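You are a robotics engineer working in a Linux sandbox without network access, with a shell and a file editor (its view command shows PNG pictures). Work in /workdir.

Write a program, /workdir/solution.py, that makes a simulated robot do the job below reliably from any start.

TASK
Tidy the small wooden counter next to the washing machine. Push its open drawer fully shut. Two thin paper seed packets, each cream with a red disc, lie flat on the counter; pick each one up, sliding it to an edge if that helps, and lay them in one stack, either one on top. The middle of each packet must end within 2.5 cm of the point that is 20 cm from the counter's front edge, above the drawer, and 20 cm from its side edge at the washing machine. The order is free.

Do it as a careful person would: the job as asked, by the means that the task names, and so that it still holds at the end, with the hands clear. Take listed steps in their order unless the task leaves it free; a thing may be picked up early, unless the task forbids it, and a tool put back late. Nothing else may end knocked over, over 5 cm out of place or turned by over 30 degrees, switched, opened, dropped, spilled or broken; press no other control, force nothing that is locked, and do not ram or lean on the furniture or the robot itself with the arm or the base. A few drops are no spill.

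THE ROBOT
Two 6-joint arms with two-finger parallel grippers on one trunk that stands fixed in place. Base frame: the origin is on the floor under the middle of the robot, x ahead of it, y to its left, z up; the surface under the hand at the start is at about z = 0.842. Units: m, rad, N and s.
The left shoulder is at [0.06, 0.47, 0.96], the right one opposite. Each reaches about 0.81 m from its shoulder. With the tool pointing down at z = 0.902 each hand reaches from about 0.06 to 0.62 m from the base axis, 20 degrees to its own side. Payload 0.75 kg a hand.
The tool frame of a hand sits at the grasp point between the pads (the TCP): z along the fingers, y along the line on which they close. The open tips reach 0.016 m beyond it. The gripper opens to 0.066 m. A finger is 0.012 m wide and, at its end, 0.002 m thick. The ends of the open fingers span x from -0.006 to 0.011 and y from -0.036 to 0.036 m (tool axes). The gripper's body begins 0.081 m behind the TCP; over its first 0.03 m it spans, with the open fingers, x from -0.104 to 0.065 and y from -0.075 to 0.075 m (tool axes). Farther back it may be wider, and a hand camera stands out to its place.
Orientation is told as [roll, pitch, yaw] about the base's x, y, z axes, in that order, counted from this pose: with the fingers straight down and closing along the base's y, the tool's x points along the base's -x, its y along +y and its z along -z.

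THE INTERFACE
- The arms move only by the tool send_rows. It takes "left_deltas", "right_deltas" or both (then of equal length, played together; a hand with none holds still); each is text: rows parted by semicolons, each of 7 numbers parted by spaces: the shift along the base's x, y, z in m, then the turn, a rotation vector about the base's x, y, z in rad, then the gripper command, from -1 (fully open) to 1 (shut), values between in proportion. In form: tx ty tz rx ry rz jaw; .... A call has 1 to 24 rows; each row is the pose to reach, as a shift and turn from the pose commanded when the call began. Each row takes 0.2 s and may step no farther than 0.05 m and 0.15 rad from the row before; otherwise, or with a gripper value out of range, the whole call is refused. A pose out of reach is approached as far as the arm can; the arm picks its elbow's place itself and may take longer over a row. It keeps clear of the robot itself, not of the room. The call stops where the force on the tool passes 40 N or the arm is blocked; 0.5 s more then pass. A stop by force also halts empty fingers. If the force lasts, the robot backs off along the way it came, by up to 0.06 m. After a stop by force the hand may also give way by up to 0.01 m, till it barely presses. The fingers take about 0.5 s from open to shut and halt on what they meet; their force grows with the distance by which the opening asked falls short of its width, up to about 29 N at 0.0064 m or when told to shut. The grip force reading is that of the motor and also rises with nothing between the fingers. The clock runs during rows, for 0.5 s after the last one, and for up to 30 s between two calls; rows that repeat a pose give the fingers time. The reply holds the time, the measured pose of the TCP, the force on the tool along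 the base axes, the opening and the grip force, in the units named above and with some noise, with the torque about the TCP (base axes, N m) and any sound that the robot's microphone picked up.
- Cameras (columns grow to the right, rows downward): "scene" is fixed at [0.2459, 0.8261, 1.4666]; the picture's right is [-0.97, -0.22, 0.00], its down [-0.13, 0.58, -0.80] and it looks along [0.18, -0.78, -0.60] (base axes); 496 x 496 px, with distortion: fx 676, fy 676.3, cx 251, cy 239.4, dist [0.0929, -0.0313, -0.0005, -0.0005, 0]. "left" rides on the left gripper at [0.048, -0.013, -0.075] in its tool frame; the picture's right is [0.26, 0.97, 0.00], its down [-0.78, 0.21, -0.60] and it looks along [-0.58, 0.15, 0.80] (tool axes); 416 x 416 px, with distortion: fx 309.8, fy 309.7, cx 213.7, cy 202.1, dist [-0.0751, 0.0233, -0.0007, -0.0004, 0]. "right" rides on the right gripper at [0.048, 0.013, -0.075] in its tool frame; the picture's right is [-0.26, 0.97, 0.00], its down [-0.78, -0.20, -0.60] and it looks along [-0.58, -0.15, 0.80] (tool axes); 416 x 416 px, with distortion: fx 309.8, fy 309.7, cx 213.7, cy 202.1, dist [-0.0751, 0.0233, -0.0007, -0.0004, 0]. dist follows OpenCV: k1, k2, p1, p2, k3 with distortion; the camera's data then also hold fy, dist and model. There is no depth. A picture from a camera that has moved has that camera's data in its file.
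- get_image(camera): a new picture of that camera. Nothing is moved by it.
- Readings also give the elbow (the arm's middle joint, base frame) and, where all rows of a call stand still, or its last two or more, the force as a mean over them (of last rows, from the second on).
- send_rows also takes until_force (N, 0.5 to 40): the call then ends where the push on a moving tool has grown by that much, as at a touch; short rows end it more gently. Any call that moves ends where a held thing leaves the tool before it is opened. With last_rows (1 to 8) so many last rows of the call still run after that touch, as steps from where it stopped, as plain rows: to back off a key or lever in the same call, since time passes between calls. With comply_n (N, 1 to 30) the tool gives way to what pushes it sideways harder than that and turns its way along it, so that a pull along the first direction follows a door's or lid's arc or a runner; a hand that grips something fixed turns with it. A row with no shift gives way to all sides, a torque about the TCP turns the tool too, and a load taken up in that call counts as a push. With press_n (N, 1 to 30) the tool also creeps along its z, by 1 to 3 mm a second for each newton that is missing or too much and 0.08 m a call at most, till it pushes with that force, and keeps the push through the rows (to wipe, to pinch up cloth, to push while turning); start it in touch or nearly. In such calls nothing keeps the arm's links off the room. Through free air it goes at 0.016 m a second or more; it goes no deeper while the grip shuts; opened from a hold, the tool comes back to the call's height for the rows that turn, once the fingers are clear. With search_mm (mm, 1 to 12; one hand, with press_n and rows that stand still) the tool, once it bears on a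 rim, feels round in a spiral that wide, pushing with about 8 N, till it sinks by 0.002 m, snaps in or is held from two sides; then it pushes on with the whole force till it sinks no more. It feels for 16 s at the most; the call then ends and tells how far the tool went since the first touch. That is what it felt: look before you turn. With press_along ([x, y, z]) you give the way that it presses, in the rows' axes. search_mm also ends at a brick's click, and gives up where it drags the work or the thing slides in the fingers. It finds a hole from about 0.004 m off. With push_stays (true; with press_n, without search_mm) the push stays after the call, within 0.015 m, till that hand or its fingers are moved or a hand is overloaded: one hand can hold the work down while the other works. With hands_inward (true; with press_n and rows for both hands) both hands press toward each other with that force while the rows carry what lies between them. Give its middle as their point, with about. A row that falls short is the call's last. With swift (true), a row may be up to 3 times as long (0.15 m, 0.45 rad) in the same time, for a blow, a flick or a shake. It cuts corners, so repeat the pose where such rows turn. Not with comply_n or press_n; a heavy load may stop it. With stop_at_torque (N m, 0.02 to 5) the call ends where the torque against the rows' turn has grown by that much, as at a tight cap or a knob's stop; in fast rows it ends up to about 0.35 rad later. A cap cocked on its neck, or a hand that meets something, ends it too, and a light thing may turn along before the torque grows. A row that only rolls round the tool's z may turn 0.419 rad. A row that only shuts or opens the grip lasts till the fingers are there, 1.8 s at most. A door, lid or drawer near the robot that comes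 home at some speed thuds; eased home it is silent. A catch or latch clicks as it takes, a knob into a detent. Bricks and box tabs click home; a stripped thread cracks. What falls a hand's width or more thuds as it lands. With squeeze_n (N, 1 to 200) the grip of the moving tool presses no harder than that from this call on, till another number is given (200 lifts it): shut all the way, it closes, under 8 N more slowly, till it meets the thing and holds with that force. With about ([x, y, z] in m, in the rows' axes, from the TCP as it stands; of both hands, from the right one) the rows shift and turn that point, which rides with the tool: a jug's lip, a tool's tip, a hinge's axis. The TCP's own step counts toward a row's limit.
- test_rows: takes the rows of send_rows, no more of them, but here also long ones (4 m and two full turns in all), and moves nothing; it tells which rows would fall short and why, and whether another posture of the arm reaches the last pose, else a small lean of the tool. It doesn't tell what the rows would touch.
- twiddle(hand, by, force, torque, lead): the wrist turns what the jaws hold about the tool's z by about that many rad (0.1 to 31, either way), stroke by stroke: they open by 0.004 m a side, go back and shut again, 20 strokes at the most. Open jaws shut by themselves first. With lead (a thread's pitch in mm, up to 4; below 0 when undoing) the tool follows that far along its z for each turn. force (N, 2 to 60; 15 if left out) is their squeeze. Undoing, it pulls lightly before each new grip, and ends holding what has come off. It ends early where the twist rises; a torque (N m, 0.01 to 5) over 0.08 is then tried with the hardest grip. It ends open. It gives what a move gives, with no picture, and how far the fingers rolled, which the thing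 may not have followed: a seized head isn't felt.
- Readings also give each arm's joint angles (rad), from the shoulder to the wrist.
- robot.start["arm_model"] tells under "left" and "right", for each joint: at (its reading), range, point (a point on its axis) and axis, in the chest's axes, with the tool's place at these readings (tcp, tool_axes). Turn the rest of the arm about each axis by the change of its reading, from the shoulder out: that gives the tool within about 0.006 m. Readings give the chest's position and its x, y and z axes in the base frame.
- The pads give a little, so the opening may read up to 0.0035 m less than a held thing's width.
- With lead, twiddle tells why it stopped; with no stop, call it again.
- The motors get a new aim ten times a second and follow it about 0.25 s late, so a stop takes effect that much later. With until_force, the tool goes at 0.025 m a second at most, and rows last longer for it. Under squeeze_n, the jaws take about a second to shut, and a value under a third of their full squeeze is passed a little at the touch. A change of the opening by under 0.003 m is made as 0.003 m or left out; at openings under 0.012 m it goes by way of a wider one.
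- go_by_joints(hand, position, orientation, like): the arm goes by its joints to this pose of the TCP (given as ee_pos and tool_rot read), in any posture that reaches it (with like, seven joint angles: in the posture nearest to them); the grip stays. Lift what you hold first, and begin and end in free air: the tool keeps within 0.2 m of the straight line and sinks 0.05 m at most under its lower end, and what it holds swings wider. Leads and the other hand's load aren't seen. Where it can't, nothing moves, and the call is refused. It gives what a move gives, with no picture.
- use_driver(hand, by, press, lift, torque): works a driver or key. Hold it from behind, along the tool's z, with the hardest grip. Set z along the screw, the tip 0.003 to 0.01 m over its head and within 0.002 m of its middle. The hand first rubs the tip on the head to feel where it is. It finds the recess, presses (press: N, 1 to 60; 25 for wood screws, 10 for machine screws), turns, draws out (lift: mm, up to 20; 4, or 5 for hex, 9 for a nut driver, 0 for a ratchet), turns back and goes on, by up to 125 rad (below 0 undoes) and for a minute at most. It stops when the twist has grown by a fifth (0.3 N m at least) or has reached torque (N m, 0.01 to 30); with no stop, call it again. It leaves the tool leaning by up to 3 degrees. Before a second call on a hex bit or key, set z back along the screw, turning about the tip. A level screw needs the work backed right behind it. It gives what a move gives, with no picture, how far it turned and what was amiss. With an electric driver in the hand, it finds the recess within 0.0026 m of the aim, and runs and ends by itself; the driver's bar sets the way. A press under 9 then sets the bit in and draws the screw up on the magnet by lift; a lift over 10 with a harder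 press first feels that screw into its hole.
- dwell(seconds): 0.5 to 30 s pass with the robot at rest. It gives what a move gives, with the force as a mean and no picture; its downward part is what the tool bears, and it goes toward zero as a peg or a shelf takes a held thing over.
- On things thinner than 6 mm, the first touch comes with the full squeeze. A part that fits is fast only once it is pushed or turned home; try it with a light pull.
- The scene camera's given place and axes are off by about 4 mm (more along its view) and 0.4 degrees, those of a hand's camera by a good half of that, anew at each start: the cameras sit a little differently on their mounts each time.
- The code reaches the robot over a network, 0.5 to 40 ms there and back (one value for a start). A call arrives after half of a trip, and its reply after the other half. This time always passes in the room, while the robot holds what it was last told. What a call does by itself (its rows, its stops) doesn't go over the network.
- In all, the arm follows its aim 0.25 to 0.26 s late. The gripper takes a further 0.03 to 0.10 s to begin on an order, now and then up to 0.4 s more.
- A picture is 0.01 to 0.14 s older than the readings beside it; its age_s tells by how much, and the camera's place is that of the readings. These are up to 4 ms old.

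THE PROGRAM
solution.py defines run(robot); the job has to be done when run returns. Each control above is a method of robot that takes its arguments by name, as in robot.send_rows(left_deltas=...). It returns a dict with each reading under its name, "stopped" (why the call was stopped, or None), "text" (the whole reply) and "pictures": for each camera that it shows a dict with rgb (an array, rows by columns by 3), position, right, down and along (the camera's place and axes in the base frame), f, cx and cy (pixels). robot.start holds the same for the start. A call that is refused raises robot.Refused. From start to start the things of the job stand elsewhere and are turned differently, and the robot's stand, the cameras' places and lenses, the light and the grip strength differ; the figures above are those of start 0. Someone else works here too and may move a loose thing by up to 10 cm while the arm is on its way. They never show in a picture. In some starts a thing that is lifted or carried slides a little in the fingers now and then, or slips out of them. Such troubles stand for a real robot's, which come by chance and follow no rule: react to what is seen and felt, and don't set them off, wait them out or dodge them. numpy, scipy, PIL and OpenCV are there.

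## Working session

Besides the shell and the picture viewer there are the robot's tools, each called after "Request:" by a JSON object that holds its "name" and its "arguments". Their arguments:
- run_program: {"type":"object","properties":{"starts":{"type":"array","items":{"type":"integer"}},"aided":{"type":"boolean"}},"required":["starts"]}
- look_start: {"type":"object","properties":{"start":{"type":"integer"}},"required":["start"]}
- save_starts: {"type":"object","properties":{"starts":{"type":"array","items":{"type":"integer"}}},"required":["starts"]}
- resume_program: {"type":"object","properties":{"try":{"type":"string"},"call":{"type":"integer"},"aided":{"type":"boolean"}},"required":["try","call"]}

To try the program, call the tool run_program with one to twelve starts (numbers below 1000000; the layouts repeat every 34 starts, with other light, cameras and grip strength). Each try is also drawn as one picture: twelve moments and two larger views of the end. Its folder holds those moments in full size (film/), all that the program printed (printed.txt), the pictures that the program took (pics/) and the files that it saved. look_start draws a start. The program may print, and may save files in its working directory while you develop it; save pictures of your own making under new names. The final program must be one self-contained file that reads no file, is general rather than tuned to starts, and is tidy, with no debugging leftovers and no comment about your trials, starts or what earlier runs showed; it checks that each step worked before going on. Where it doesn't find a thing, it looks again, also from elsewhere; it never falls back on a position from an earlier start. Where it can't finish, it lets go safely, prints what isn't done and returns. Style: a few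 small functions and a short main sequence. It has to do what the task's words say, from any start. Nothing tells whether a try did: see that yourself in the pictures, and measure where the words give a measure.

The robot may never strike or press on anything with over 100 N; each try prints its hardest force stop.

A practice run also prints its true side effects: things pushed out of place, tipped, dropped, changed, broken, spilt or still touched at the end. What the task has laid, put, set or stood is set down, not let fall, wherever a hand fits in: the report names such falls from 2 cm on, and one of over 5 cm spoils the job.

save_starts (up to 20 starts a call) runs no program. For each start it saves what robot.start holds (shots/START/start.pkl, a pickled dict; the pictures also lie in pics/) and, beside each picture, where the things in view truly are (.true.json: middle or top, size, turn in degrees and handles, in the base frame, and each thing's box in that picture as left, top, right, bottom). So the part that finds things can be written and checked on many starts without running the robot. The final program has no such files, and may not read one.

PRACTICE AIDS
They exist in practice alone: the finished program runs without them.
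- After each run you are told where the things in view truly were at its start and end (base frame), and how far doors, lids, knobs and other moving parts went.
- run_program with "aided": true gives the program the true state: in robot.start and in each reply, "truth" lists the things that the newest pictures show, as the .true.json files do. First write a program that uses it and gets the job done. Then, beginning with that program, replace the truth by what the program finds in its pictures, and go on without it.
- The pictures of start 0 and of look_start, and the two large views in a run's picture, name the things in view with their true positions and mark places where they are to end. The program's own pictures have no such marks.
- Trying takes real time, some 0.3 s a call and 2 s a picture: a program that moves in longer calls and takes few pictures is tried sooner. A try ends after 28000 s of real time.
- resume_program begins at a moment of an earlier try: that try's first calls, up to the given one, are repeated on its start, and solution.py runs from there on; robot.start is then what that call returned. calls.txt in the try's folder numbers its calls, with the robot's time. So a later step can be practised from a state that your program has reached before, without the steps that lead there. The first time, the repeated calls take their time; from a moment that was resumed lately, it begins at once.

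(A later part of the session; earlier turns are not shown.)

Request:
{"name": "run_program", "arguments": {"starts": [2,5,6,8,9,10,11,12], "aided": true}}

```text
start 2: the program ran to its end; ended at 145 s after 77 calls; force stops 1, the hardest at 52 N; side effects: none; picture: runs/016_start2/film.png
truly, at the start (base frame, m): soap cupboard drawer middle [0.47, 0.03, 0.735], slid to 0.12 (shut 0.0, open 0.336); seed packet middle [0.53, 0.28, 0.856], its own corners [[0.575, 0.249, 0.855], [0.576, 0.309, 0.855], [0.486, 0.311, 0.855], [0.485, 0.251, 0.855]], 100% lying open; folding top top [0.65, 0.03, 0.855], turned -90.0 degrees; seed packet middle [0.52, 0.041, 0.855], its own corners [[0.563, 0.008, 0.855], [0.567, 0.068, 0.855], [0.477, 0.073, 0.855], [0.473, 0.014, 0.855]], 100% lying open; second peg jaw middle [0.551, -0.054, 0.869], turned to -0.0 degrees (shut 0.0, open 9.0); wooden clothes peg middle [0.551, -0.052, 0.862], turned -110.0 degrees; seventh peg jaw middle [0.59, -0.086, 0.869], turned to -0.0 degrees (shut 0.0, open 9.0); third peg jaw middle [0.583, -0.033, 0.869], turned to -0.0 degrees (shut 0.0, open 9.0); wooden clothes peg middle [0.589, -0.088, 0.862], turned 57.0 degrees; blue clothes peg middle [0.583, -0.035, 0.862], turned 79.0 degrees; laundry soap bar middle [0.37, -0.105, 0.724], turned -86.0 degrees; laundry soap bar middle [0.371, -0.009, 0.724], turned -94.0 degrees; laundry soap bar middle [0.371, 0.183, 0.724], turned -88.0 degrees; laundry soap bar middle [0.371, 0.281, 0.724], turned -88.0 degrees; sixth peg jaw middle [0.625, -0.046, 0.869], turned to -0.0 degrees (shut 0.0, open 9.0); fifth peg jaw middle [0.63, -0.107, 0.869], turned to -0.0 degrees (shut 0.0, open 9.0)
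truly, at the end (base frame, m): soap cupboard drawer middle [0.59, 0.03, 0.735], slid to -0.0 (shut 0.0, open 0.336); seed packet middle [0.62, 0.174, 0.856], its own corners [[0.666, 0.146, 0.855], [0.665, 0.206, 0.855], [0.575, 0.203, 0.855], [0.576, 0.143, 0.855]], 100% lying open; folding top top [0.65, 0.03, 0.855], turned -90.0 degrees; seed packet middle [0.619, 0.172, 0.856], its own corners [[0.665, 0.144, 0.855], [0.662, 0.204, 0.856], [0.572, 0.199, 0.855], [0.576, 0.139, 0.855]], 100% lying open; second peg jaw middle [0.551, -0.054, 0.869], turned to -0.0 degrees (shut 0.0, open 9.0); wooden clothes peg middle [0.551, -0.052, 0.862], turned -110.0 degrees; seventh peg jaw middle [0.59, -0.086, 0.869], turned to -0.0 degrees (shut 0.0, open 9.0); wooden clothes peg middle [0.589, -0.088, 0.862], turned 57.0 degrees; third peg jaw middle [0.583, -0.032, 0.869], turned to -0.0 degrees (shut 0.0, open 9.0); blue clothes peg middle [0.583, -0.035, 0.862], turned 79.0 degrees; fifth peg jaw middle [0.63, -0.107, 0.869], turned to -0.0 degrees (shut 0.0, open 9.0); yellow clothes peg middle [0.632, -0.108, 0.862], turned 164.0 degrees; peg basket middle [0.63, -0.066, 0.88], turned -87.0 degrees; sixth peg jaw middle [0.625, -0.046, 0.869], turned to -0.0 degrees (shut 0.0, open 9.0)
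truly, parts that move: soap cupboard drawer slides from 0 (shut) to 336 (open) mm: 120 at the start, -0 to 120 on the way, -0 at the end; second peg jaw turns from 0 (shut) to 9 (open) degrees: -0 at the start, -0 to -0 on the way, -0 at the end; seventh peg jaw turns from 0 (shut) to 9 (open) degrees: -0 at the start, -0 to -0 on the way, -0 at the end; third peg jaw turns from 0 (shut) to 9 (open) degrees: -0 at the start, -0 to -0 on the way, -0 at the end; sixth peg jaw turns from 0 (shut) to 9 (open) degrees: -0 at the start, -0 to -0 on the way, -0 at the end; fifth peg jaw turns from 0 (shut) to 9 (open) degrees: -0 at the start, -0 to -0 on the way, -0 at the end; washing machine start button slides from 0 (shut) to 2 (open) mm: -0 at the start, -0 to -0 on the way, -0 at the end; ninth peg jaw turns from 0 (shut) to 9 (open) degrees: -0 at the start, -0 to -0 on the way, -0 at the end

start 5: the program ran to its end; ended at 146 s after 79 calls; force stops 1, the hardest at 40 N; side effects: none; picture: runs/016_start5/film.png
truly, at the start (base frame, m): soap cupboard drawer middle [0.52, 0.03, 0.735], slid to 0.12 (shut 0.0, open 0.336); seed packet middle [0.58, 0.28, 0.856], its own corners [[0.625, 0.249, 0.855], [0.625, 0.309, 0.855], [0.536, 0.311, 0.855], [0.535, 0.251, 0.855]], 100% lying open; folding top top [0.7, 0.03, 0.855], turned -90.0 degrees; seed packet middle [0.57, 0.04, 0.856], its own corners [[0.613, 0.008, 0.855], [0.617, 0.067, 0.855], [0.527, 0.073, 0.855], [0.523, 0.013, 0.855]], 100% lying open; laundry soap bar middle [0.42, -0.105, 0.724], turned -86.0 degrees; laundry soap bar middle [0.421, -0.009, 0.724], turned -94.0 degrees; laundry soap bar middle [0.419, 0.087, 0.724], turned -86.0 degrees; laundry soap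 bar middle [0.421, 0.281, 0.724], turned -88.0 degrees; laundry soap bar middle [0.421, 0.183, 0.724], turned -87.0 degrees; washing machine start button middle [0.384, 0.445, 0.76], slid to -0.0 (shut 0.0, open 0.002); washing machine power button middle [0.384, 0.55, 0.76], slid to -0.0 (shut 0.0, open 0.002)
truly, at the end (base frame, m): soap cupboard drawer middle [0.64, 0.03, 0.735], slid to -0.0 (shut 0.0, open 0.336); seed packet middle [0.671, 0.174, 0.856], its own corners [[0.714, 0.142, 0.855], [0.717, 0.202, 0.855], [0.627, 0.206, 0.855], [0.624, 0.146, 0.855]], 100% lying open; folding top top [0.7, 0.03, 0.855], turned -90.0 degrees; seed packet middle [0.666, 0.178, 0.856], its own corners [[0.711, 0.148, 0.856], [0.711, 0.208, 0.855], [0.621, 0.208, 0.855], [0.621, 0.148, 0.855]], 100% lying open
truly, parts that move: soap cupboard drawer slides from 0 (shut) to 336 (open) mm: 120 at the start, -0 to 120 on the way, -0 at the end; washing machine start button slides from 0 (shut) to 2 (open) mm: -0 at the start, -0 to -0 on the way, -0 at the end; washing machine power button slides from 0 (shut) to 2 (open) mm: -0 at the start, -0 to -0 on the way, -0 at the end; soap cupboard left door turns from 0 (shut) to 92 (open) degrees: 0 at the start, 0 to 0 on the way, 0 at the end; third peg jaw turns from 0 (shut) to 9 (open) degrees: -0 at the start, -0 to -0 on the way, -0 at the end; second peg jaw turns from 0 (shut) to 9 (open) degrees: -0 at the start, -0 to -0 on the way, -0 at the end; sixth peg jaw turns from 0 (shut) to 9 (open) degrees: -0 at the start, -0 to -0 on the way, -0 at the end; ninth peg jaw turns from 0 (shut) to 9 (open) degrees: -0 at the start, -0 to -0 on the way, -0 at the end

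start 6: the program ran to its end; ended at 156 s after 87 calls; force stops 1, the hardest at 40 N; side effects: none; picture: runs/016_start6/film.png
truly, at the start (base frame, m): soap cupboard drawer middle [0.52, -0.02, 0.735], slid to 0.12 (shut 0.0, open 0.336); seed packet middle [0.58, 0.23, 0.856], its own corners [[0.625, 0.199, 0.855], [0.626, 0.259, 0.855], [0.536, 0.261, 0.855], [0.535, 0.201, 0.855]], 100% lying open; folding top top [0.7, -0.02, 0.855], turned -90.0 degrees; seed packet middle [0.57, -0.01, 0.856], its own corners [[0.613, -0.042, 0.855], [0.617, 0.017, 0.855], [0.527, 0.022, 0.855], [0.523, -0.037, 0.855]], 100% lying open; second peg jaw middle [0.487, -0.218, 0.869], turned to -0.0 degrees (shut 0.0, open 9.0); wooden clothes peg middle [0.487, -0.216, 0.862], turned -110.0 degrees; third peg jaw middle [0.519, -0.197, 0.869], turned to -0.0 degrees (shut 0.0, open 9.0); blue clothes peg middle [0.519, -0.199, 0.862], turned 79.0 degrees; seventh peg jaw middle [0.526, -0.25, 0.869], turned to -0.0 degrees (shut 0.0, open 9.0); wooden clothes peg middle [0.525, -0.252, 0.862], turned 57.0 degrees; sixth peg jaw middle [0.561, -0.21, 0.869], turned to -0.0 degrees (shut 0.0, open 9.0); red clothes peg middle [0.561, -0.213, 0.862], turned 104.0 degrees; peg basket middle [0.566, -0.23, 0.88], turned -87.0 degrees; ninth peg jaw middle [0.578, -0.207, 0.869], turned to -0.0 degrees (shut 0.0, open 9.0); wooden clothes peg middle [0.578, -0.205, 0.862], turned -77.0 degrees; fifth peg jaw middle [0.566, -0.271, 0.869], turned to -0.0 degrees (shut 0.0, open 9.0)
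truly, at the end (base frame, m): soap cupboard drawer middle [0.64, -0.02, 0.735], slid to -0.0 (shut 0.0, open 0.336); seed packet middle [0.672, 0.122, 0.856], its own corners [[0.717, 0.093, 0.855], [0.716, 0.153, 0.855], [0.626, 0.151, 0.855], [0.627, 0.091, 0.855]], 100% lying open; folding top top [0.7, -0.02, 0.855], turned -90.0 degrees; seed packet middle [0.669, 0.125, 0.856], its own corners [[0.715, 0.095, 0.856], [0.714, 0.155, 0.855], [0.624, 0.155, 0.855], [0.625, 0.095, 0.855]], 100% lying open; second peg jaw middle [0.487, -0.218, 0.869], turned to -0.0 degrees (shut 0.0, open 9.0); wooden clothes peg middle [0.487, -0.216, 0.862], turned -110.0 degrees; third peg jaw middle [0.519, -0.197, 0.869], turned to -0.0 degrees (shut 0.0, open 9.0); blue clothes peg middle [0.519, -0.199, 0.862], turned 79.0 degrees; seventh peg jaw middle [0.526, -0.25, 0.869], turned to -0.0 degrees (shut 0.0, open 9.0); wooden clothes peg middle [0.525, -0.252, 0.862], turned 57.0 degrees; sixth peg jaw middle [0.561, -0.21, 0.869], turned to -0.0 degrees (shut 0.0, open 9.0); red clothes peg middle [0.561, -0.213, 0.862], turned 104.0 degrees; peg basket middle [0.566, -0.23, 0.88], turned -87.0 degrees; fifth peg jaw middle [0.566, -0.271, 0.869], turned to -0.0 degrees (shut 0.0, open 9.0); yellow clothes peg middle [0.568, -0.272, 0.862], turned 164.0 degrees; ninth peg jaw middle [0.578, -0.207, 0.869], turned to -0.0 degrees (shut 0.0, open 9.0)
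truly, parts that move: soap cupboard drawer slides from 0 (shut) to 336 (open) mm: 120 at the start, -0 to 120 on the way, -0 at the end; second peg jaw turns from 0 (shut) to 9 (open) degrees: -0 at the start, -0 to -0 on the way, -0 at the end; third peg jaw turns from 0 (shut) to 9 (open) degrees: -0 at the start, -0 to -0 on the way, -0 at the end; seventh peg jaw turns from 0 (shut) to 9 (open) degrees: -0 at the start, -0 to -0 on the way, -0 at the end; sixth peg jaw turns from 0 (shut) to 9 (open) degrees: -0 at the start, -0 to -0 on the way, -0 at the end; ninth peg jaw turns from 0 (shut) to 9 (open) degrees: -0 at the start, -0 to -0 on the way, -0 at the end; fifth peg jaw turns from 0 (shut) to 9 (open) degrees: -0 at the start, -0 to -0 on the way, -0 at the end; washing machine start button slides from 0 (shut) to 2 (open) mm: -0 at the start, -0 to -0 on the way, -0 at the end

start 8: the program ran to its end; ended at 151 s after 85 calls; force stops 1, the hardest at 52 N; side effects: none; picture: runs/016_start8/film.png
truly, at the start (base frame, m): soap cupboard drawer middle [0.52, 0.03, 0.735], slid to 0.12 (shut 0.0, open 0.336); seed packet middle [0.58, 0.28, 0.856], its own corners [[0.625, 0.249, 0.855], [0.626, 0.309, 0.855], [0.536, 0.311, 0.855], [0.535, 0.251, 0.855]], 100% lying open; folding top top [0.7, 0.03, 0.855], turned -90.0 degrees; seed packet middle [0.57, 0.04, 0.856], its own corners [[0.613, 0.008, 0.855], [0.617, 0.067, 0.855], [0.527, 0.072, 0.855], [0.523, 0.013, 0.855]], 100% lying open; laundry soap bar middle [0.42, -0.105, 0.724], turned -86.0 degrees; laundry soap bar middle [0.421, -0.009, 0.724], turned -94.0 degrees; laundry soap bar middle [0.419, 0.087, 0.724], turned -86.0 degrees; laundry soap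 bar middle [0.421, 0.183, 0.724], turned -88.0 degrees; laundry soap bar middle [0.421, 0.281, 0.724], turned -88.0 degrees; second peg jaw middle [0.745, -0.168, 0.869], turned to -0.0 degrees (shut 0.0, open 9.0); wooden clothes peg middle [0.745, -0.166, 0.862], turned -110.0 degrees; washing machine start button middle [0.384, 0.445, 0.76], slid to -0.0 (shut 0.0, open 0.002)
truly, at the end (base frame, m): soap cupboard drawer middle [0.64, 0.03, 0.735], slid to -0.0 (shut 0.0, open 0.336); seed packet middle [0.672, 0.177, 0.856], its own corners [[0.717, 0.148, 0.855], [0.716, 0.208, 0.855], [0.626, 0.207, 0.855], [0.627, 0.147, 0.855]], 100% lying open; folding top top [0.7, 0.03, 0.855], turned -90.0 degrees; seed packet middle [0.666, 0.182, 0.856], its own corners [[0.71, 0.151, 0.856], [0.712, 0.211, 0.855], [0.622, 0.213, 0.855], [0.62, 0.153, 0.855]], 100% lying open
truly, parts that move: soap cupboard drawer slides from 0 (shut) to 336 (open) mm: 120 at the start, -0 to 120 on the way, -0 at the end; second peg jaw turns from 0 (shut) to 9 (open) degrees: -0 at the start, -0 to -0 on the way, -0 at the end; washing machine start button slides from 0 (shut) to 2 (open) mm: -0 at the start, -0 to -0 on the way, -0 at the end; washing machine power button slides from 0 (shut) to 2 (open) mm: -0 at the start, -0 to -0 on the way, -0 at the end; soap cupboard left door turns from 0 (shut) to 92 (open) degrees: 0 at the start, 0 to 0 on the way, 0 at the end; third peg jaw turns from 0 (shut) to 9 (open) degrees: -0 at the start, -0 to -0 on the way, -0 at the end; sixth peg jaw turns from 0 (shut) to 9 (open) degrees: -0 at the start, -0 to -0 on the way, -0 at the end; ninth peg jaw turns from 0 (shut) to 9 (open) degrees: -0 at the start, -0 to -0 on the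 way, -0 at the end

start 9: the program ran to its end; ended at 152 s after 83 calls; force stops 1, the hardest at 40 N; side effects: none; picture: runs/016_start9/film.png
truly, at the start (base frame, m): soap cupboard drawer middle [0.47, -0.02, 0.735], slid to 0.12 (shut 0.0, open 0.336); seed packet middle [0.53, 0.23, 0.856], its own corners [[0.575, 0.199, 0.855], [0.576, 0.259, 0.855], [0.486, 0.261, 0.855], [0.485, 0.201, 0.855]], 100% lying open; folding top top [0.65, -0.02, 0.855], turned -90.0 degrees; seed packet middle [0.52, -0.01, 0.856], its own corners [[0.563, -0.042, 0.855], [0.567, 0.017, 0.855], [0.477, 0.022, 0.855], [0.473, -0.037, 0.855]], 100% lying open; laundry soap bar middle [0.37, -0.155, 0.724], turned -86.0 degrees; laundry soap bar middle [0.371, -0.059, 0.724], turned -94.0 degrees; second peg jaw middle [0.551, -0.253, 0.869], turned to -0.0 degrees (shut 0.0, open 9.0); third peg jaw middle [0.583, -0.232, 0.869], turned to -0.0 degrees (shut 0.0, open 9.0); laundry soap bar middle [0.369, 0.037, 0.724], turned -86.0 degrees; laundry soap bar middle [0.371, 0.133, 0.724], turned -88.0 degrees; laundry soap bar middle [0.371, 0.231, 0.724], turned -88.0 degrees; blue clothes peg middle [0.583, -0.234, 0.862], turned 79.0 degrees; washing machine start button middle [0.334, 0.395, 0.76], slid to -0.0 (shut 0.0, open 0.002); seventh peg jaw middle [0.59, -0.285, 0.869], turned to -0.0 degrees (shut 0.0, open 9.0); wooden clothes peg middle [0.589, -0.287, 0.862], turned 57.0 degrees; sixth peg jaw middle [0.625, -0.245, 0.869], turned to -0.0 degrees (shut 0.0, open 9.0)
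truly, at the end (base frame, m): soap cupboard drawer middle [0.59, -0.02, 0.735], slid to -0.0 (shut 0.0, open 0.336); seed packet middle [0.616, 0.125, 0.856], its own corners [[0.661, 0.095, 0.855], [0.661, 0.155, 0.855], [0.571, 0.155, 0.855], [0.571, 0.095, 0.855]], 100% lying open; folding top top [0.65, -0.02, 0.855], turned -90.0 degrees; seed packet middle [0.618, 0.124, 0.856], its own corners [[0.662, 0.093, 0.855], [0.664, 0.153, 0.855], [0.574, 0.155, 0.855], [0.572, 0.095, 0.856]], 100% lying open; washing machine start button middle [0.334, 0.395, 0.76], slid to -0.0 (shut 0.0, open 0.002); second peg jaw middle [0.551, -0.253, 0.869], turned to -0.0 degrees (shut 0.0, open 9.0); third peg jaw middle [0.583, -0.232, 0.869], turned to -0.0 degrees (shut 0.0, open 9.0); seventh peg jaw middle [0.59, -0.285, 0.869], turned to -0.0 degrees (shut 0.0, open 9.0); wooden clothes peg middle [0.589, -0.287, 0.862], turned 57.0 degrees; sixth peg jaw middle [0.625, -0.245, 0.869], turned to -0.0 degrees (shut 0.0, open 9.0); peg basket middle [0.63, -0.265, 0.88], turned -87.0 degrees; fifth peg jaw middle [0.63, -0.306, 0.869], turned to -0.0 degrees (shut 0.0, open 9.0); ninth peg jaw middle [0.642, -0.242, 0.869], turned to -0.0 degrees (shut 0.0, open 9.0); yellow clothes peg middle [0.632, -0.307, 0.862], turned 164.0 degrees
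truly, parts that move: soap cupboard drawer slides from 0 (shut) to 336 (open) mm: 120 at the start, -0 to 120 on the way, -0 at the end; second peg jaw turns from 0 (shut) to 9 (open) degrees: -0 at the start, -0 to -0 on the way, -0 at the end; third peg jaw turns from 0 (shut) to 9 (open) degrees: -0 at the start, -0 to -0 on the way, -0 at the end; washing machine start button slides from 0 (shut) to 2 (open) mm: -0 at the start, -0 to -0 on the way, -0 at the end; seventh peg jaw turns from 0 (shut) to 9 (open) degrees: -0 at the start, -0 to -0 on the way, -0 at the end; sixth peg jaw turns from 0 (shut) to 9 (open) degrees: -0 at the start, -0 to -0 on the way, -0 at the end; washing machine power button slides from 0 (shut) to 2 (open) mm: -0 at the start, -0 to -0 on the way, -0 at the end; ninth peg jaw turns from 0 (shut) to 9 (open) degrees: -0 at the start, -0 to -0 on the way, -0 at the end

start 10: the program ran to its end; ended at 174 s after 98 calls; force stops 1, the hardest at 41 N; side effects: none; picture: runs/016_start10/film.png
truly, at the start (base frame, m): soap cupboard drawer middle [0.47, -0.02, 0.735], slid to 0.12 (shut 0.0, open 0.336); seed packet middle [0.53, 0.23, 0.856], its own corners [[0.575, 0.199, 0.855], [0.576, 0.259, 0.855], [0.486, 0.261, 0.855], [0.485, 0.201, 0.855]], 100% lying open; folding top top [0.65, -0.02, 0.855], turned -90.0 degrees; seed packet middle [0.52, -0.01, 0.856], its own corners [[0.563, -0.042, 0.855], [0.567, 0.017, 0.855], [0.477, 0.022, 0.855], [0.473, -0.037, 0.855]], 100% lying open; laundry soap bar middle [0.37, -0.155, 0.724], turned -86.0 degrees; laundry soap bar middle [0.371, -0.059, 0.724], turned -94.0 degrees; laundry soap bar middle [0.371, 0.133, 0.724], turned -88.0 degrees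; laundry soap bar middle [0.371, 0.231, 0.724], turned -88.0 degrees; laundry soap bar middle [0.369, 0.037, 0.724], turned -86.0 degrees; washing machine start button middle [0.334, 0.395, 0.76], slid to -0.0 (shut 0.0, open 0.002); second peg jaw middle [0.725, -0.218, 0.869], turned to -0.0 degrees (shut 0.0, open 9.0)
truly, at the end (base frame, m): soap cupboard drawer middle [0.59, -0.02, 0.735], slid to -0.0 (shut 0.0, open 0.336); seed packet middle [0.617, 0.112, 0.856], its own corners [[0.662, 0.082, 0.855], [0.662, 0.142, 0.855], [0.572, 0.142, 0.855], [0.572, 0.082, 0.855]], 100% lying open; folding top top [0.65, -0.02, 0.855], turned -90.0 degrees; seed packet middle [0.616, 0.121, 0.856], its own corners [[0.661, 0.091, 0.856], [0.661, 0.151, 0.855], [0.571, 0.151, 0.855], [0.571, 0.091, 0.855]], 100% lying open
truly, parts that move: soap cupboard drawer slides from 0 (shut) to 336 (open) mm: 120 at the start, -0 to 120 on the way, -0 at the end; washing machine start button slides from 0 (shut) to 2 (open) mm: -0 at the start, -0 to -0 on the way, -0 at the end; second peg jaw turns from 0 (shut) to 9 (open) degrees: -0 at the start, -0 to -0 on the way, -0 at the end; third peg jaw turns from 0 (shut) to 9 (open) degrees: -0 at the start, -0 to -0 on the way, -0 at the end; sixth peg jaw turns from 0 (shut) to 9 (open) degrees: -0 at the start, -0 to -0 on the way, -0 at the end; ninth peg jaw turns from 0 (shut) to 9 (open) degrees: -0 at the start, -0 to -0 on the way, -0 at the end; seventh peg jaw turns from 0 (shut) to 9 (open) degrees: -0 at the start, -0 to -0 on the way, -0 at the end

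start 11: the program ran to its end; ended at 146 s after 78 calls; force stops 1, the hardest at 40 N; side effects: none; picture: runs/016_start11/film.png
truly, at the start (base frame, m): soap cupboard drawer middle [0.47, -0.02, 0.735], slid to 0.12 (shut 0.0, open 0.336); seed packet middle [0.53, 0.23, 0.856], its own corners [[0.575, 0.199, 0.855], [0.575, 0.259, 0.855], [0.486, 0.261, 0.855], [0.485, 0.201, 0.855]], 100% lying open; folding top top [0.65, -0.02, 0.855], turned -90.0 degrees; seed packet middle [0.518, -0.01, 0.855], its own corners [[0.561, -0.042, 0.855], [0.564, 0.018, 0.855], [0.474, 0.023, 0.855], [0.471, -0.037, 0.855]], 100% lying open; second peg jaw middle [0.551, -0.106, 0.869], turned to -0.0 degrees (shut 0.0, open 9.0); third peg jaw middle [0.583, -0.085, 0.869], turned to -0.0 degrees (shut 0.0, open 9.0); blue clothes peg middle [0.583, -0.087, 0.862], turned 79.0 degrees; seventh peg jaw middle [0.59, -0.138, 0.869], turned to -0.0 degrees (shut 0.0, open 9.0); laundry soap bar middle [0.371, 0.231, 0.724], turned -88.0 degrees; laundry soap bar middle [0.371, -0.059, 0.724], turned -94.0 degrees; wooden clothes peg middle [0.589, -0.14, 0.862], turned 57.0 degrees; laundry soap bar middle [0.37, -0.155, 0.724], turned -86.0 degrees; laundry soap bar middle [0.371, 0.133, 0.724], turned -87.0 degrees; washing machine start button middle [0.334, 0.395, 0.76], slid to -0.0 (shut 0.0, open 0.002); sixth peg jaw middle [0.625, -0.098, 0.869], turned to -0.0 degrees (shut 0.0, open 9.0); laundry soap bar middle [0.369, 0.037, 0.724], turned -86.0 degrees
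truly, at the end (base frame, m): soap cupboard drawer middle [0.59, -0.02, 0.735], slid to -0.0 (shut 0.0, open 0.336); seed packet middle [0.622, 0.127, 0.856], its own corners [[0.666, 0.095, 0.855], [0.668, 0.155, 0.855], [0.579, 0.159, 0.855], [0.576, 0.099, 0.855]], 100% lying open; folding top top [0.65, -0.02, 0.855], turned -90.0 degrees; seed packet middle [0.619, 0.136, 0.856], its own corners [[0.663, 0.105, 0.856], [0.664, 0.165, 0.855], [0.574, 0.167, 0.855], [0.573, 0.107, 0.855]], 100% lying open; washing machine start button middle [0.334, 0.395, 0.76], slid to -0.0 (shut 0.0, open 0.002); second peg jaw middle [0.551, -0.106, 0.869], turned to -0.0 degrees (shut 0.0, open 9.0); seventh peg jaw middle [0.591, -0.138, 0.869], turned to -0.0 degrees (shut 0.0, open 9.0); wooden clothes peg middle [0.589, -0.139, 0.862], turned 57.0 degrees; third peg jaw middle [0.584, -0.084, 0.869], turned to -0.0 degrees (shut 0.0, open 9.0); washing machine power button middle [0.334, 0.5, 0.76], slid to -0.0 (shut 0.0, open 0.002); fifth peg jaw middle [0.63, -0.159, 0.869], turned to -0.0 degrees (shut 0.0, open 9.0); yellow clothes peg middle [0.632, -0.159, 0.862], turned 164.0 degrees; sixth peg jaw middle [0.625, -0.098, 0.869], turned to -0.0 degrees (shut 0.0, open 9.0); peg basket middle [0.63, -0.118, 0.88], turned -87.0 degrees; ninth peg jaw middle [0.643, -0.095, 0.869], turned to -0.0 degrees (shut 0.0, open 9.0)
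truly, parts that move: soap cupboard drawer slides from 0 (shut) to 336 (open) mm: 120 at the start, -0 to 120 on the way, -0 at the end; second peg jaw turns from 0 (shut) to 9 (open) degrees: -0 at the start, -0 to -0 on the way, -0 at the end; third peg jaw turns from 0 (shut) to 9 (open) degrees: -0 at the start, -0 to -0 on the way, -0 at the end; seventh peg jaw turns from 0 (shut) to 9 (open) degrees: -0 at the start, -0 to -0 on the way, -0 at the end; washing machine start button slides from 0 (shut) to 2 (open) mm: -0 at the start, -0 to -0 on the way, -0 at the end; sixth peg jaw turns from 0 (shut) to 9 (open) degrees: -0 at the start, -0 to -0 on the way, -0 at the end; washing machine power button slides from 0 (shut) to 2 (open) mm: -0 at the start, -0 to -0 on the way, -0 at the end; fifth peg jaw turns from 0 (shut) to 9 (open) degrees: -0 at the start, -0 to -0 on the way, -0 at the end

start 12: the program ran to its end; ended at 146 s after 77 calls; force stops 1, the hardest at 40 N; side effects: none; picture: runs/016_start12/film.png
truly, at the start (base frame, m): soap cupboard drawer middle [0.47, -0.02, 0.735], slid to 0.12 (shut 0.0, open 0.336); seed packet middle [0.53, 0.23, 0.856], its own corners [[0.575, 0.199, 0.855], [0.575, 0.259, 0.855], [0.486, 0.261, 0.855], [0.485, 0.201, 0.855]], 100% lying open; folding top top [0.65, -0.02, 0.855], turned -90.0 degrees; seed packet middle [0.52, -0.01, 0.856], its own corners [[0.563, -0.042, 0.855], [0.567, 0.017, 0.855], [0.477, 0.023, 0.855], [0.473, -0.037, 0.855]], 100% lying open; laundry soap bar middle [0.37, -0.155, 0.724], turned -86.0 degrees; laundry soap bar middle [0.371, -0.059, 0.724], turned -94.0 degrees; laundry soap bar middle [0.369, 0.037, 0.724], turned -86.0 degrees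; laundry soap bar middle [0.371, 0.133, 0.724], turned -87.0 degrees; laundry soap bar middle [0.371, 0.231, 0.724], turned -88.0 degrees; washing machine start button middle [0.334, 0.395, 0.76], slid to -0.0 (shut 0.0, open 0.002); second peg jaw middle [0.707, -0.218, 0.869], turned to -0.0 degrees (shut 0.0, open 9.0); third peg jaw middle [0.739, -0.197, 0.869], turned to -0.0 degrees (shut 0.0, open 9.0); washing machine power button middle [0.334, 0.5, 0.76], slid to -0.0 (shut 0.0, open 0.002)
truly, at the end (base frame, m): soap cupboard drawer middle [0.59, -0.02, 0.735], slid to -0.0 (shut 0.0, open 0.336); seed packet middle [0.625, 0.122, 0.856], its own corners [[0.672, 0.096, 0.855], [0.667, 0.155, 0.855], [0.578, 0.149, 0.855], [0.582, 0.089, 0.855]], 100% lying open; folding top top [0.65, -0.02, 0.855], turned -90.0 degrees; seed packet middle [0.62, 0.121, 0.856], its own corners [[0.666, 0.093, 0.855], [0.663, 0.153, 0.856], [0.573, 0.149, 0.855], [0.576, 0.089, 0.855]], 100% lying open; washing machine start button middle [0.334, 0.395, 0.76], slid to -0.0 (shut 0.0, open 0.002)
truly, parts that move: soap cupboard drawer slides from 0 (shut) to 336 (open) mm: 120 at the start, -0 to 120 on the way, -0 at the end; washing machine start button slides from 0 (shut) to 2 (open) mm: -0 at the start, -0 to -0 on the way, -0 at the end; second peg jaw turns from 0 (shut) to 9 (open) degrees: -0 at the start, -0 to -0 on the way, -0 at the end; third peg jaw turns from 0 (shut) to 9 (open) degrees: -0 at the start, -0 to -0 on the way, -0 at the end; washing machine power button slides from 0 (shut) to 2 (open) mm: -0 at the start, -0 to -0 on the way, -0 at the end; sixth peg jaw turns from 0 (shut) to 9 (open) degrees: -0 at the start, -0 to -0 on the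 way, -0 at the end; ninth peg jaw turns from 0 (shut) to 9 (open) degrees: -0 at the start, -0 to -0 on the way, -0 at the end; seventh peg jaw turns from 0 (shut) to 9 (open) degrees: -0 at the start, -0 to -0 on the way, -0 at the end
```

```bash
cd /workdir && cat mk.sh && cat dev/vis.py
```

```text
#!/bin/bash
cd /workdir; cat dev/vis.py dev/act.py dev/dbg.py "$@" > solution.py; python3 -m py_compile solution.py
from collections import namedtuple

import cv2
import numpy as np
from scipy.ndimage import gaussian_filter1d
from scipy.optimize import least_squares
from scipy.spatial.transform import Rotation

# The furniture and the packets (m).
TOP_Z = 0.855                       # worktop height
SLAB = 0.020                        # thickness of the worktop
PANEL_TOP = 0.030                   # top of the drawer's front panel, below the worktop
PANEL = 0.018                       # thickness of that panel
HALF = np.array([0.045, 0.030])     # half length and width of a packet
PAPER = 0.0012                      # its thickness
DISC = np.array([0.0202, 0.0180])   # half axes of the printed disc
DISC_AT = 0.0072                    # the disc's middle, along the packet from its middle
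UP = np.array([0.0, 0.0, 1.0])

Packet = namedtuple("Packet", "pos rot support")
Front = namedtuple("Front", "corner rot a b")


def turn(axis, angle):
    return Rotation.from_euler(axis, angle).as_matrix()


def yaw_of(rot):
    return np.arctan2(rot[1, 0], rot[0, 0])


# ---------------------------------------------------------------- seeing

class View:
    """One picture with its camera model."""

    def __init__(self, pic):
        self.rgb = np.asarray(pic["rgb"], np.float32) + 1
        self.origin = np.array(pic["position"], float)
        self.axes = np.array([pic["right"], pic["down"], pic["along"]], float)
        self.focal = np.array([pic["f"], pic.get("fy", pic["f"])])
        self.centre = np.array([pic["cx"], pic["cy"]])
        self.dist = np.array(pic.get("dist", np.zeros(5)), float)

    def colours(self, points):
        """Colours seen at a 2-D array of points; black outside the picture."""
        local = (points - self.origin) @ self.axes.T
        x, y = np.moveaxis(np.clip(local[..., :2] / np.maximum(local[..., 2:], 1e-6), -1.5, 1.5), -1, 0)
        k1, k2, p1, p2, k3 = self.dist
        r = x * x + y * y
        gain = 1 + r * (k1 + r * (k2 + r * k3))
        u = (x * gain + 2 * p1 * x * y + p2 * (r + 2 * x * x)) * self.focal[0] + self.centre[0]
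        v = (y * gain + 2 * p2 * x * y + p1 * (r + 2 * y * y)) * self.focal[1] + self.centre[1]
        return cv2.remap(self.rgb, u.astype(np.float32), v.astype(np.float32), cv2.INTER_LINEAR,
                         borderValue=(1, 1, 1))

    def patch(self, origin, rot, xs, ys):
        """The picture rectified onto a grid in the x-y plane of a frame."""
        return self.colours(origin + xs[:, None, None] * rot[:, 0] + ys[None, :, None] * rot[:, 1])

    def on_top(self, pixels):
        """Where the rays through these pixels meet the worktop's plane."""
        flat = ((np.asarray(pixels, float) - self.centre) / self.focal).reshape(-1, 1, 2)
        flat = cv2.undistortPoints(flat, np.eye(3), self.dist).reshape(-1, 2)
        rays = np.c_[flat, np.ones(len(flat))] @ self.axes
        return self.origin + rays * ((TOP_Z + PAPER - self.origin[2]) / np.minimum(rays[:, 2:], -1e-6))


def blueness(rgb):
    return rgb[..., 2] / rgb[..., 0]


def greenness(rgb):
    return rgb[..., 1] / rgb[..., 0]


def is_red(rgb):
    return (greenness(rgb) < 0.52) & (rgb[..., 2] > 0.6 * rgb[..., 1]) & (rgb[..., 0] > 60)


def red_discs(view):
    """Middles of the red patches that could be a packet's disc."""
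    found = []
    for contour in cv2.findContours(is_red(view.rgb).astype(np.uint8), cv2.RETR_EXTERNAL, cv2.CHAIN_APPROX_NONE)[0]:
        rim = np.clip(view.on_top(contour.reshape(-1, 2))[:, :2], -9, 9).astype(np.float32)
        middle, radius = cv2.minEnclosingCircle(rim)
        if 0.012 < radius < 0.035 and cv2.contourArea(rim) > 0.3 * np.pi * radius ** 2:
            found.append(np.r_[middle, TOP_Z + PAPER])
    return found


def packet_outline():
    """Points on a packet's rim and disc, their outward normals, and which lie on the disc."""
    rim = [([u, s * HALF[1], 0], [0, s, 0]) for s in (1, -1) for u in np.linspace(-0.04, 0.04, 21)]
    rim += [([s * HALF[0], v, 0], [s, 0, 0]) for s in (1, -1) for v in np.linspace(-0.025, 0.025, 14)]
    spokes = [turn("z", a)[:, 0] for a in np.radians(np.arange(0, 360, 10))]
    disc = [([DISC_AT, 0, 0] + np.r_[DISC, 0] * d, d) for d in spokes]
    points, normals = np.array(rim + disc).transpose(1, 0, 2)
    return points, normals, np.arange(len(points)) >= len(rim)


POINTS, NORMALS, ON_DISC = packet_outline()


def rough_packet(view, disc):
    """The likeliest yaw of the paper round a disc, and the blueness of paper and wood there."""
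    grid = np.linspace(-0.08, 0.08, 81)
    rgb = view.patch(disc, np.eye(3), grid, grid)
    x, y = np.meshgrid(grid, grid, indexing="ij")
    blue, away = blueness(rgb), np.hypot(x, y)
    lit = (rgb[..., 0] > 0.45 * rgb[40, 40, 0]) & (greenness(rgb) > 0.62)
    if min((lit & (away < 0.032)).sum(), (lit & (away > 0.055)).sum()) < 30:
        return None
    paper, wood = np.median(blue[lit & (away < 0.032)]), np.percentile(blue[lit & (away > 0.055)], 20)
    if paper < wood + 0.12:
        return None
    likeness = lit * (np.clip((blue - wood) / (paper - wood), 0, 1) - 0.5)

    def cover(a):
        u, v = x * np.cos(a) + y * np.sin(a), y * np.cos(a) - x * np.sin(a)
        return likeness[(abs(u + DISC_AT) < HALF[0]) & (abs(v) < HALF[1])].sum()

    return max(np.radians(np.arange(0, 360, 4)), key=cover), paper, wood


def outline_edges(view, pos, rot, reach, paper, wood):
    """Which outline points have their colour step within reach, and where those steps are."""
    steps = np.linspace(-reach, reach, 41)
    rgb = view.colours((POINTS[:, None] + NORMALS[:, None] * steps[:, None]) @ rot.T + pos)
    inner, outer = rgb[:, :4].mean(1), rgb[:, -4:].mean(1)
    rim = (abs(blueness(inner) - paper) < 0.4 * (paper - wood)) & (abs(blueness(outer) - wood) < 0.45 * (paper - wood))
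    good = np.where(ON_DISC, is_red(inner) & (greenness(outer) > 0.8), rim & (inner[:, 2] > outer[:, 2]))
    good &= rgb[..., 0].min(1) > np.maximum(30, 0.45 * rgb[..., 0].max(1))
    which = np.flatnonzero(good)
    level = np.where(ON_DISC[:, None], rgb[..., 1], rgb[..., 2])[which]
    start, end = level[:, :4].mean(1, keepdims=True), level[:, -4:].mean(1, keepdims=True)
    share = np.clip(((level - end) / (start - end) - 0.5) * 3 + 0.5, 0, 1)
    offset = (share.mean(1) - 0.5) * 41 * (steps[1] - steps[0])
    return which, (POINTS[which] + NORMALS[which] * offset[:, None]) @ rot.T + pos


def fit_packet(view, disc, yaw, paper, wood, free):
    """Fit the packet's outline. With free, its height and tilt too, which absorb a hand camera's errors."""
    def pose(x):
        z, roll, pitch = x[3:] if free else (0, 0, 0)
        return np.r_[x[:2], disc[2] + z], turn("xy", [roll, pitch]) @ turn("z", x[2])

    def misfit(x, which, seen):
        pos, rot = pose(x)
        eye, rays = (view.origin - pos) @ rot, (seen - view.origin) @ rot
        drop = PAPER * (~ON_DISC[which] & (((eye - POINTS[which]) * NORMALS[which]).sum(1) > 0))
        hit = eye - rays * ((eye[2] + drop) / rays[:, 2])[:, None]
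        off_disc = (np.linalg.norm((hit[:, :2] - [DISC_AT, 0]) / DISC, axis=1) - 1) * DISC.mean()
        off_rim = ((hit - POINTS[which]) * NORMALS[which]).sum(1)
        return np.r_[np.where(ON_DISC[which], off_disc, off_rim) / 0.0005, x[4:] / 0.06]

    x = np.r_[(disc - turn("z", yaw)[:, 0] * DISC_AT)[:2], yaw, [0, 0, 0] if free else []]
    for reach in (0.010, 0.008, 0.006, 0.005):
        which, seen = outline_edges(view, *pose(x), reach, paper, wood)
        if min(ON_DISC[which].sum(), (~ON_DISC[which]).sum()) < 8:
            return None
        fit = least_squares(misfit, x, args=(which, seen), loss="soft_l1", x_scale="jac", max_nfev=15)
        x = fit.x
    return Packet(*pose(x), np.sum(abs(fit.fun[:len(which)]) < 2.5) / len(POINTS))


def lettering(view, packet):
    """How much darker the band with the lettering is than the paper beside it: tells the two ends apart."""
    red = view.patch(packet.pos, packet.rot, np.array([-0.032, -0.030, -0.028, -0.020]), np.linspace(-0.02, 0.02, 21))[..., 0]
    shown = red[3] > 0.6 * red[3].max()
    return np.clip(1 - red[:3, shown].mean() / red[3, shown].mean(), 0, 0.2)


def find_packets(view, free=False):
    """All packets in a picture; support is the share of each outline that was found."""
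    found = []
    for disc in red_discs(view):
        rough = rough_packet(view, disc)
        if rough:
            fits = [fit_packet(view, disc, rough[0] + flip, *rough[1:], free) for flip in (0, np.pi)]
            best = max(filter(None, fits), key=lambda p: p.support + 2 * lettering(view, p), default=None)
            if best and best.support > 0.35:
                found.append(best)
    return found


def wood_edge(view, origin, yaw, sideways, wood, shade):
    """Going from origin along yaw: how clearly the wood ends in a straight line, and how far off.

    With shade, wood in shadow counts as beyond the edge."""
    ahead = np.arange(0, 0.6, 0.001)
    rgb = view.patch(origin, turn("z", yaw), ahead, sideways)
    inner, outer = rgb[:-8], rgb[8:]
    step = 2 * (blueness(outer) - blueness(inner)) + shade * np.log(inner[..., 0] / outer[..., 0])
    valid = (blueness(inner) < blueness(wood) + 0.15) & (inner[..., 0] > wood[0] * (0.65 if shade else 0.1))
    valid &= outer[..., 0] > (10 if shade else 0.6 * wood[0])
    score = gaussian_filter1d((np.tanh(np.maximum(step, 0)) * valid).mean(1), 1.5)
    return score.max(), ahead[score.argmax() + 4]


def find_front(view, drawer):
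    """Frame at the corner of the worktop by the washing machine, or of the open drawer's front; x points inward."""
    rgb = view.patch(TOP_Z * UP, np.eye(3), np.arange(0.5, 0.8, 0.005), np.arange(-0.1, 0.3, 0.005))
    woody = (blueness(rgb) < 0.7) & (greenness(rgb) > 0.65) & (rgb[..., 0] > 60)
    if woody.mean() < 0.2:
        return None
    wood, inside = np.median(rgb[woody], axis=0), np.array([0.75, 0.05, TOP_Z - drawer * PANEL_TOP])
    clear_front, distance, yaw = max((*wood_edge(view, inside, np.pi + a, np.arange(-0.35, 0.35, 0.007), wood, not drawer), a)
                                     for a in np.radians(np.arange(-12, 12.1, 0.5)))
    rot = turn("z", yaw)
    eye = (view.origin - inside) @ rot + [distance, 0, 0]
    distance += PANEL if drawer else SLAB * min(eye[0], 0) / eye[2]    # from in front, the slab's lower edge shows
    front = np.r_[(inside - distance * rot[:, 0])[:2], TOP_Z]
    clear_side, distance = wood_edge(view, front, yaw + np.pi / 2, -np.arange(0.02, 0.38, 0.004) - 0.1 * drawer, wood, True)
    return Front(front + distance * rot[:, 1], rot, clear_front, clear_side) if min(clear_front, clear_side) > 0.05 else None
```

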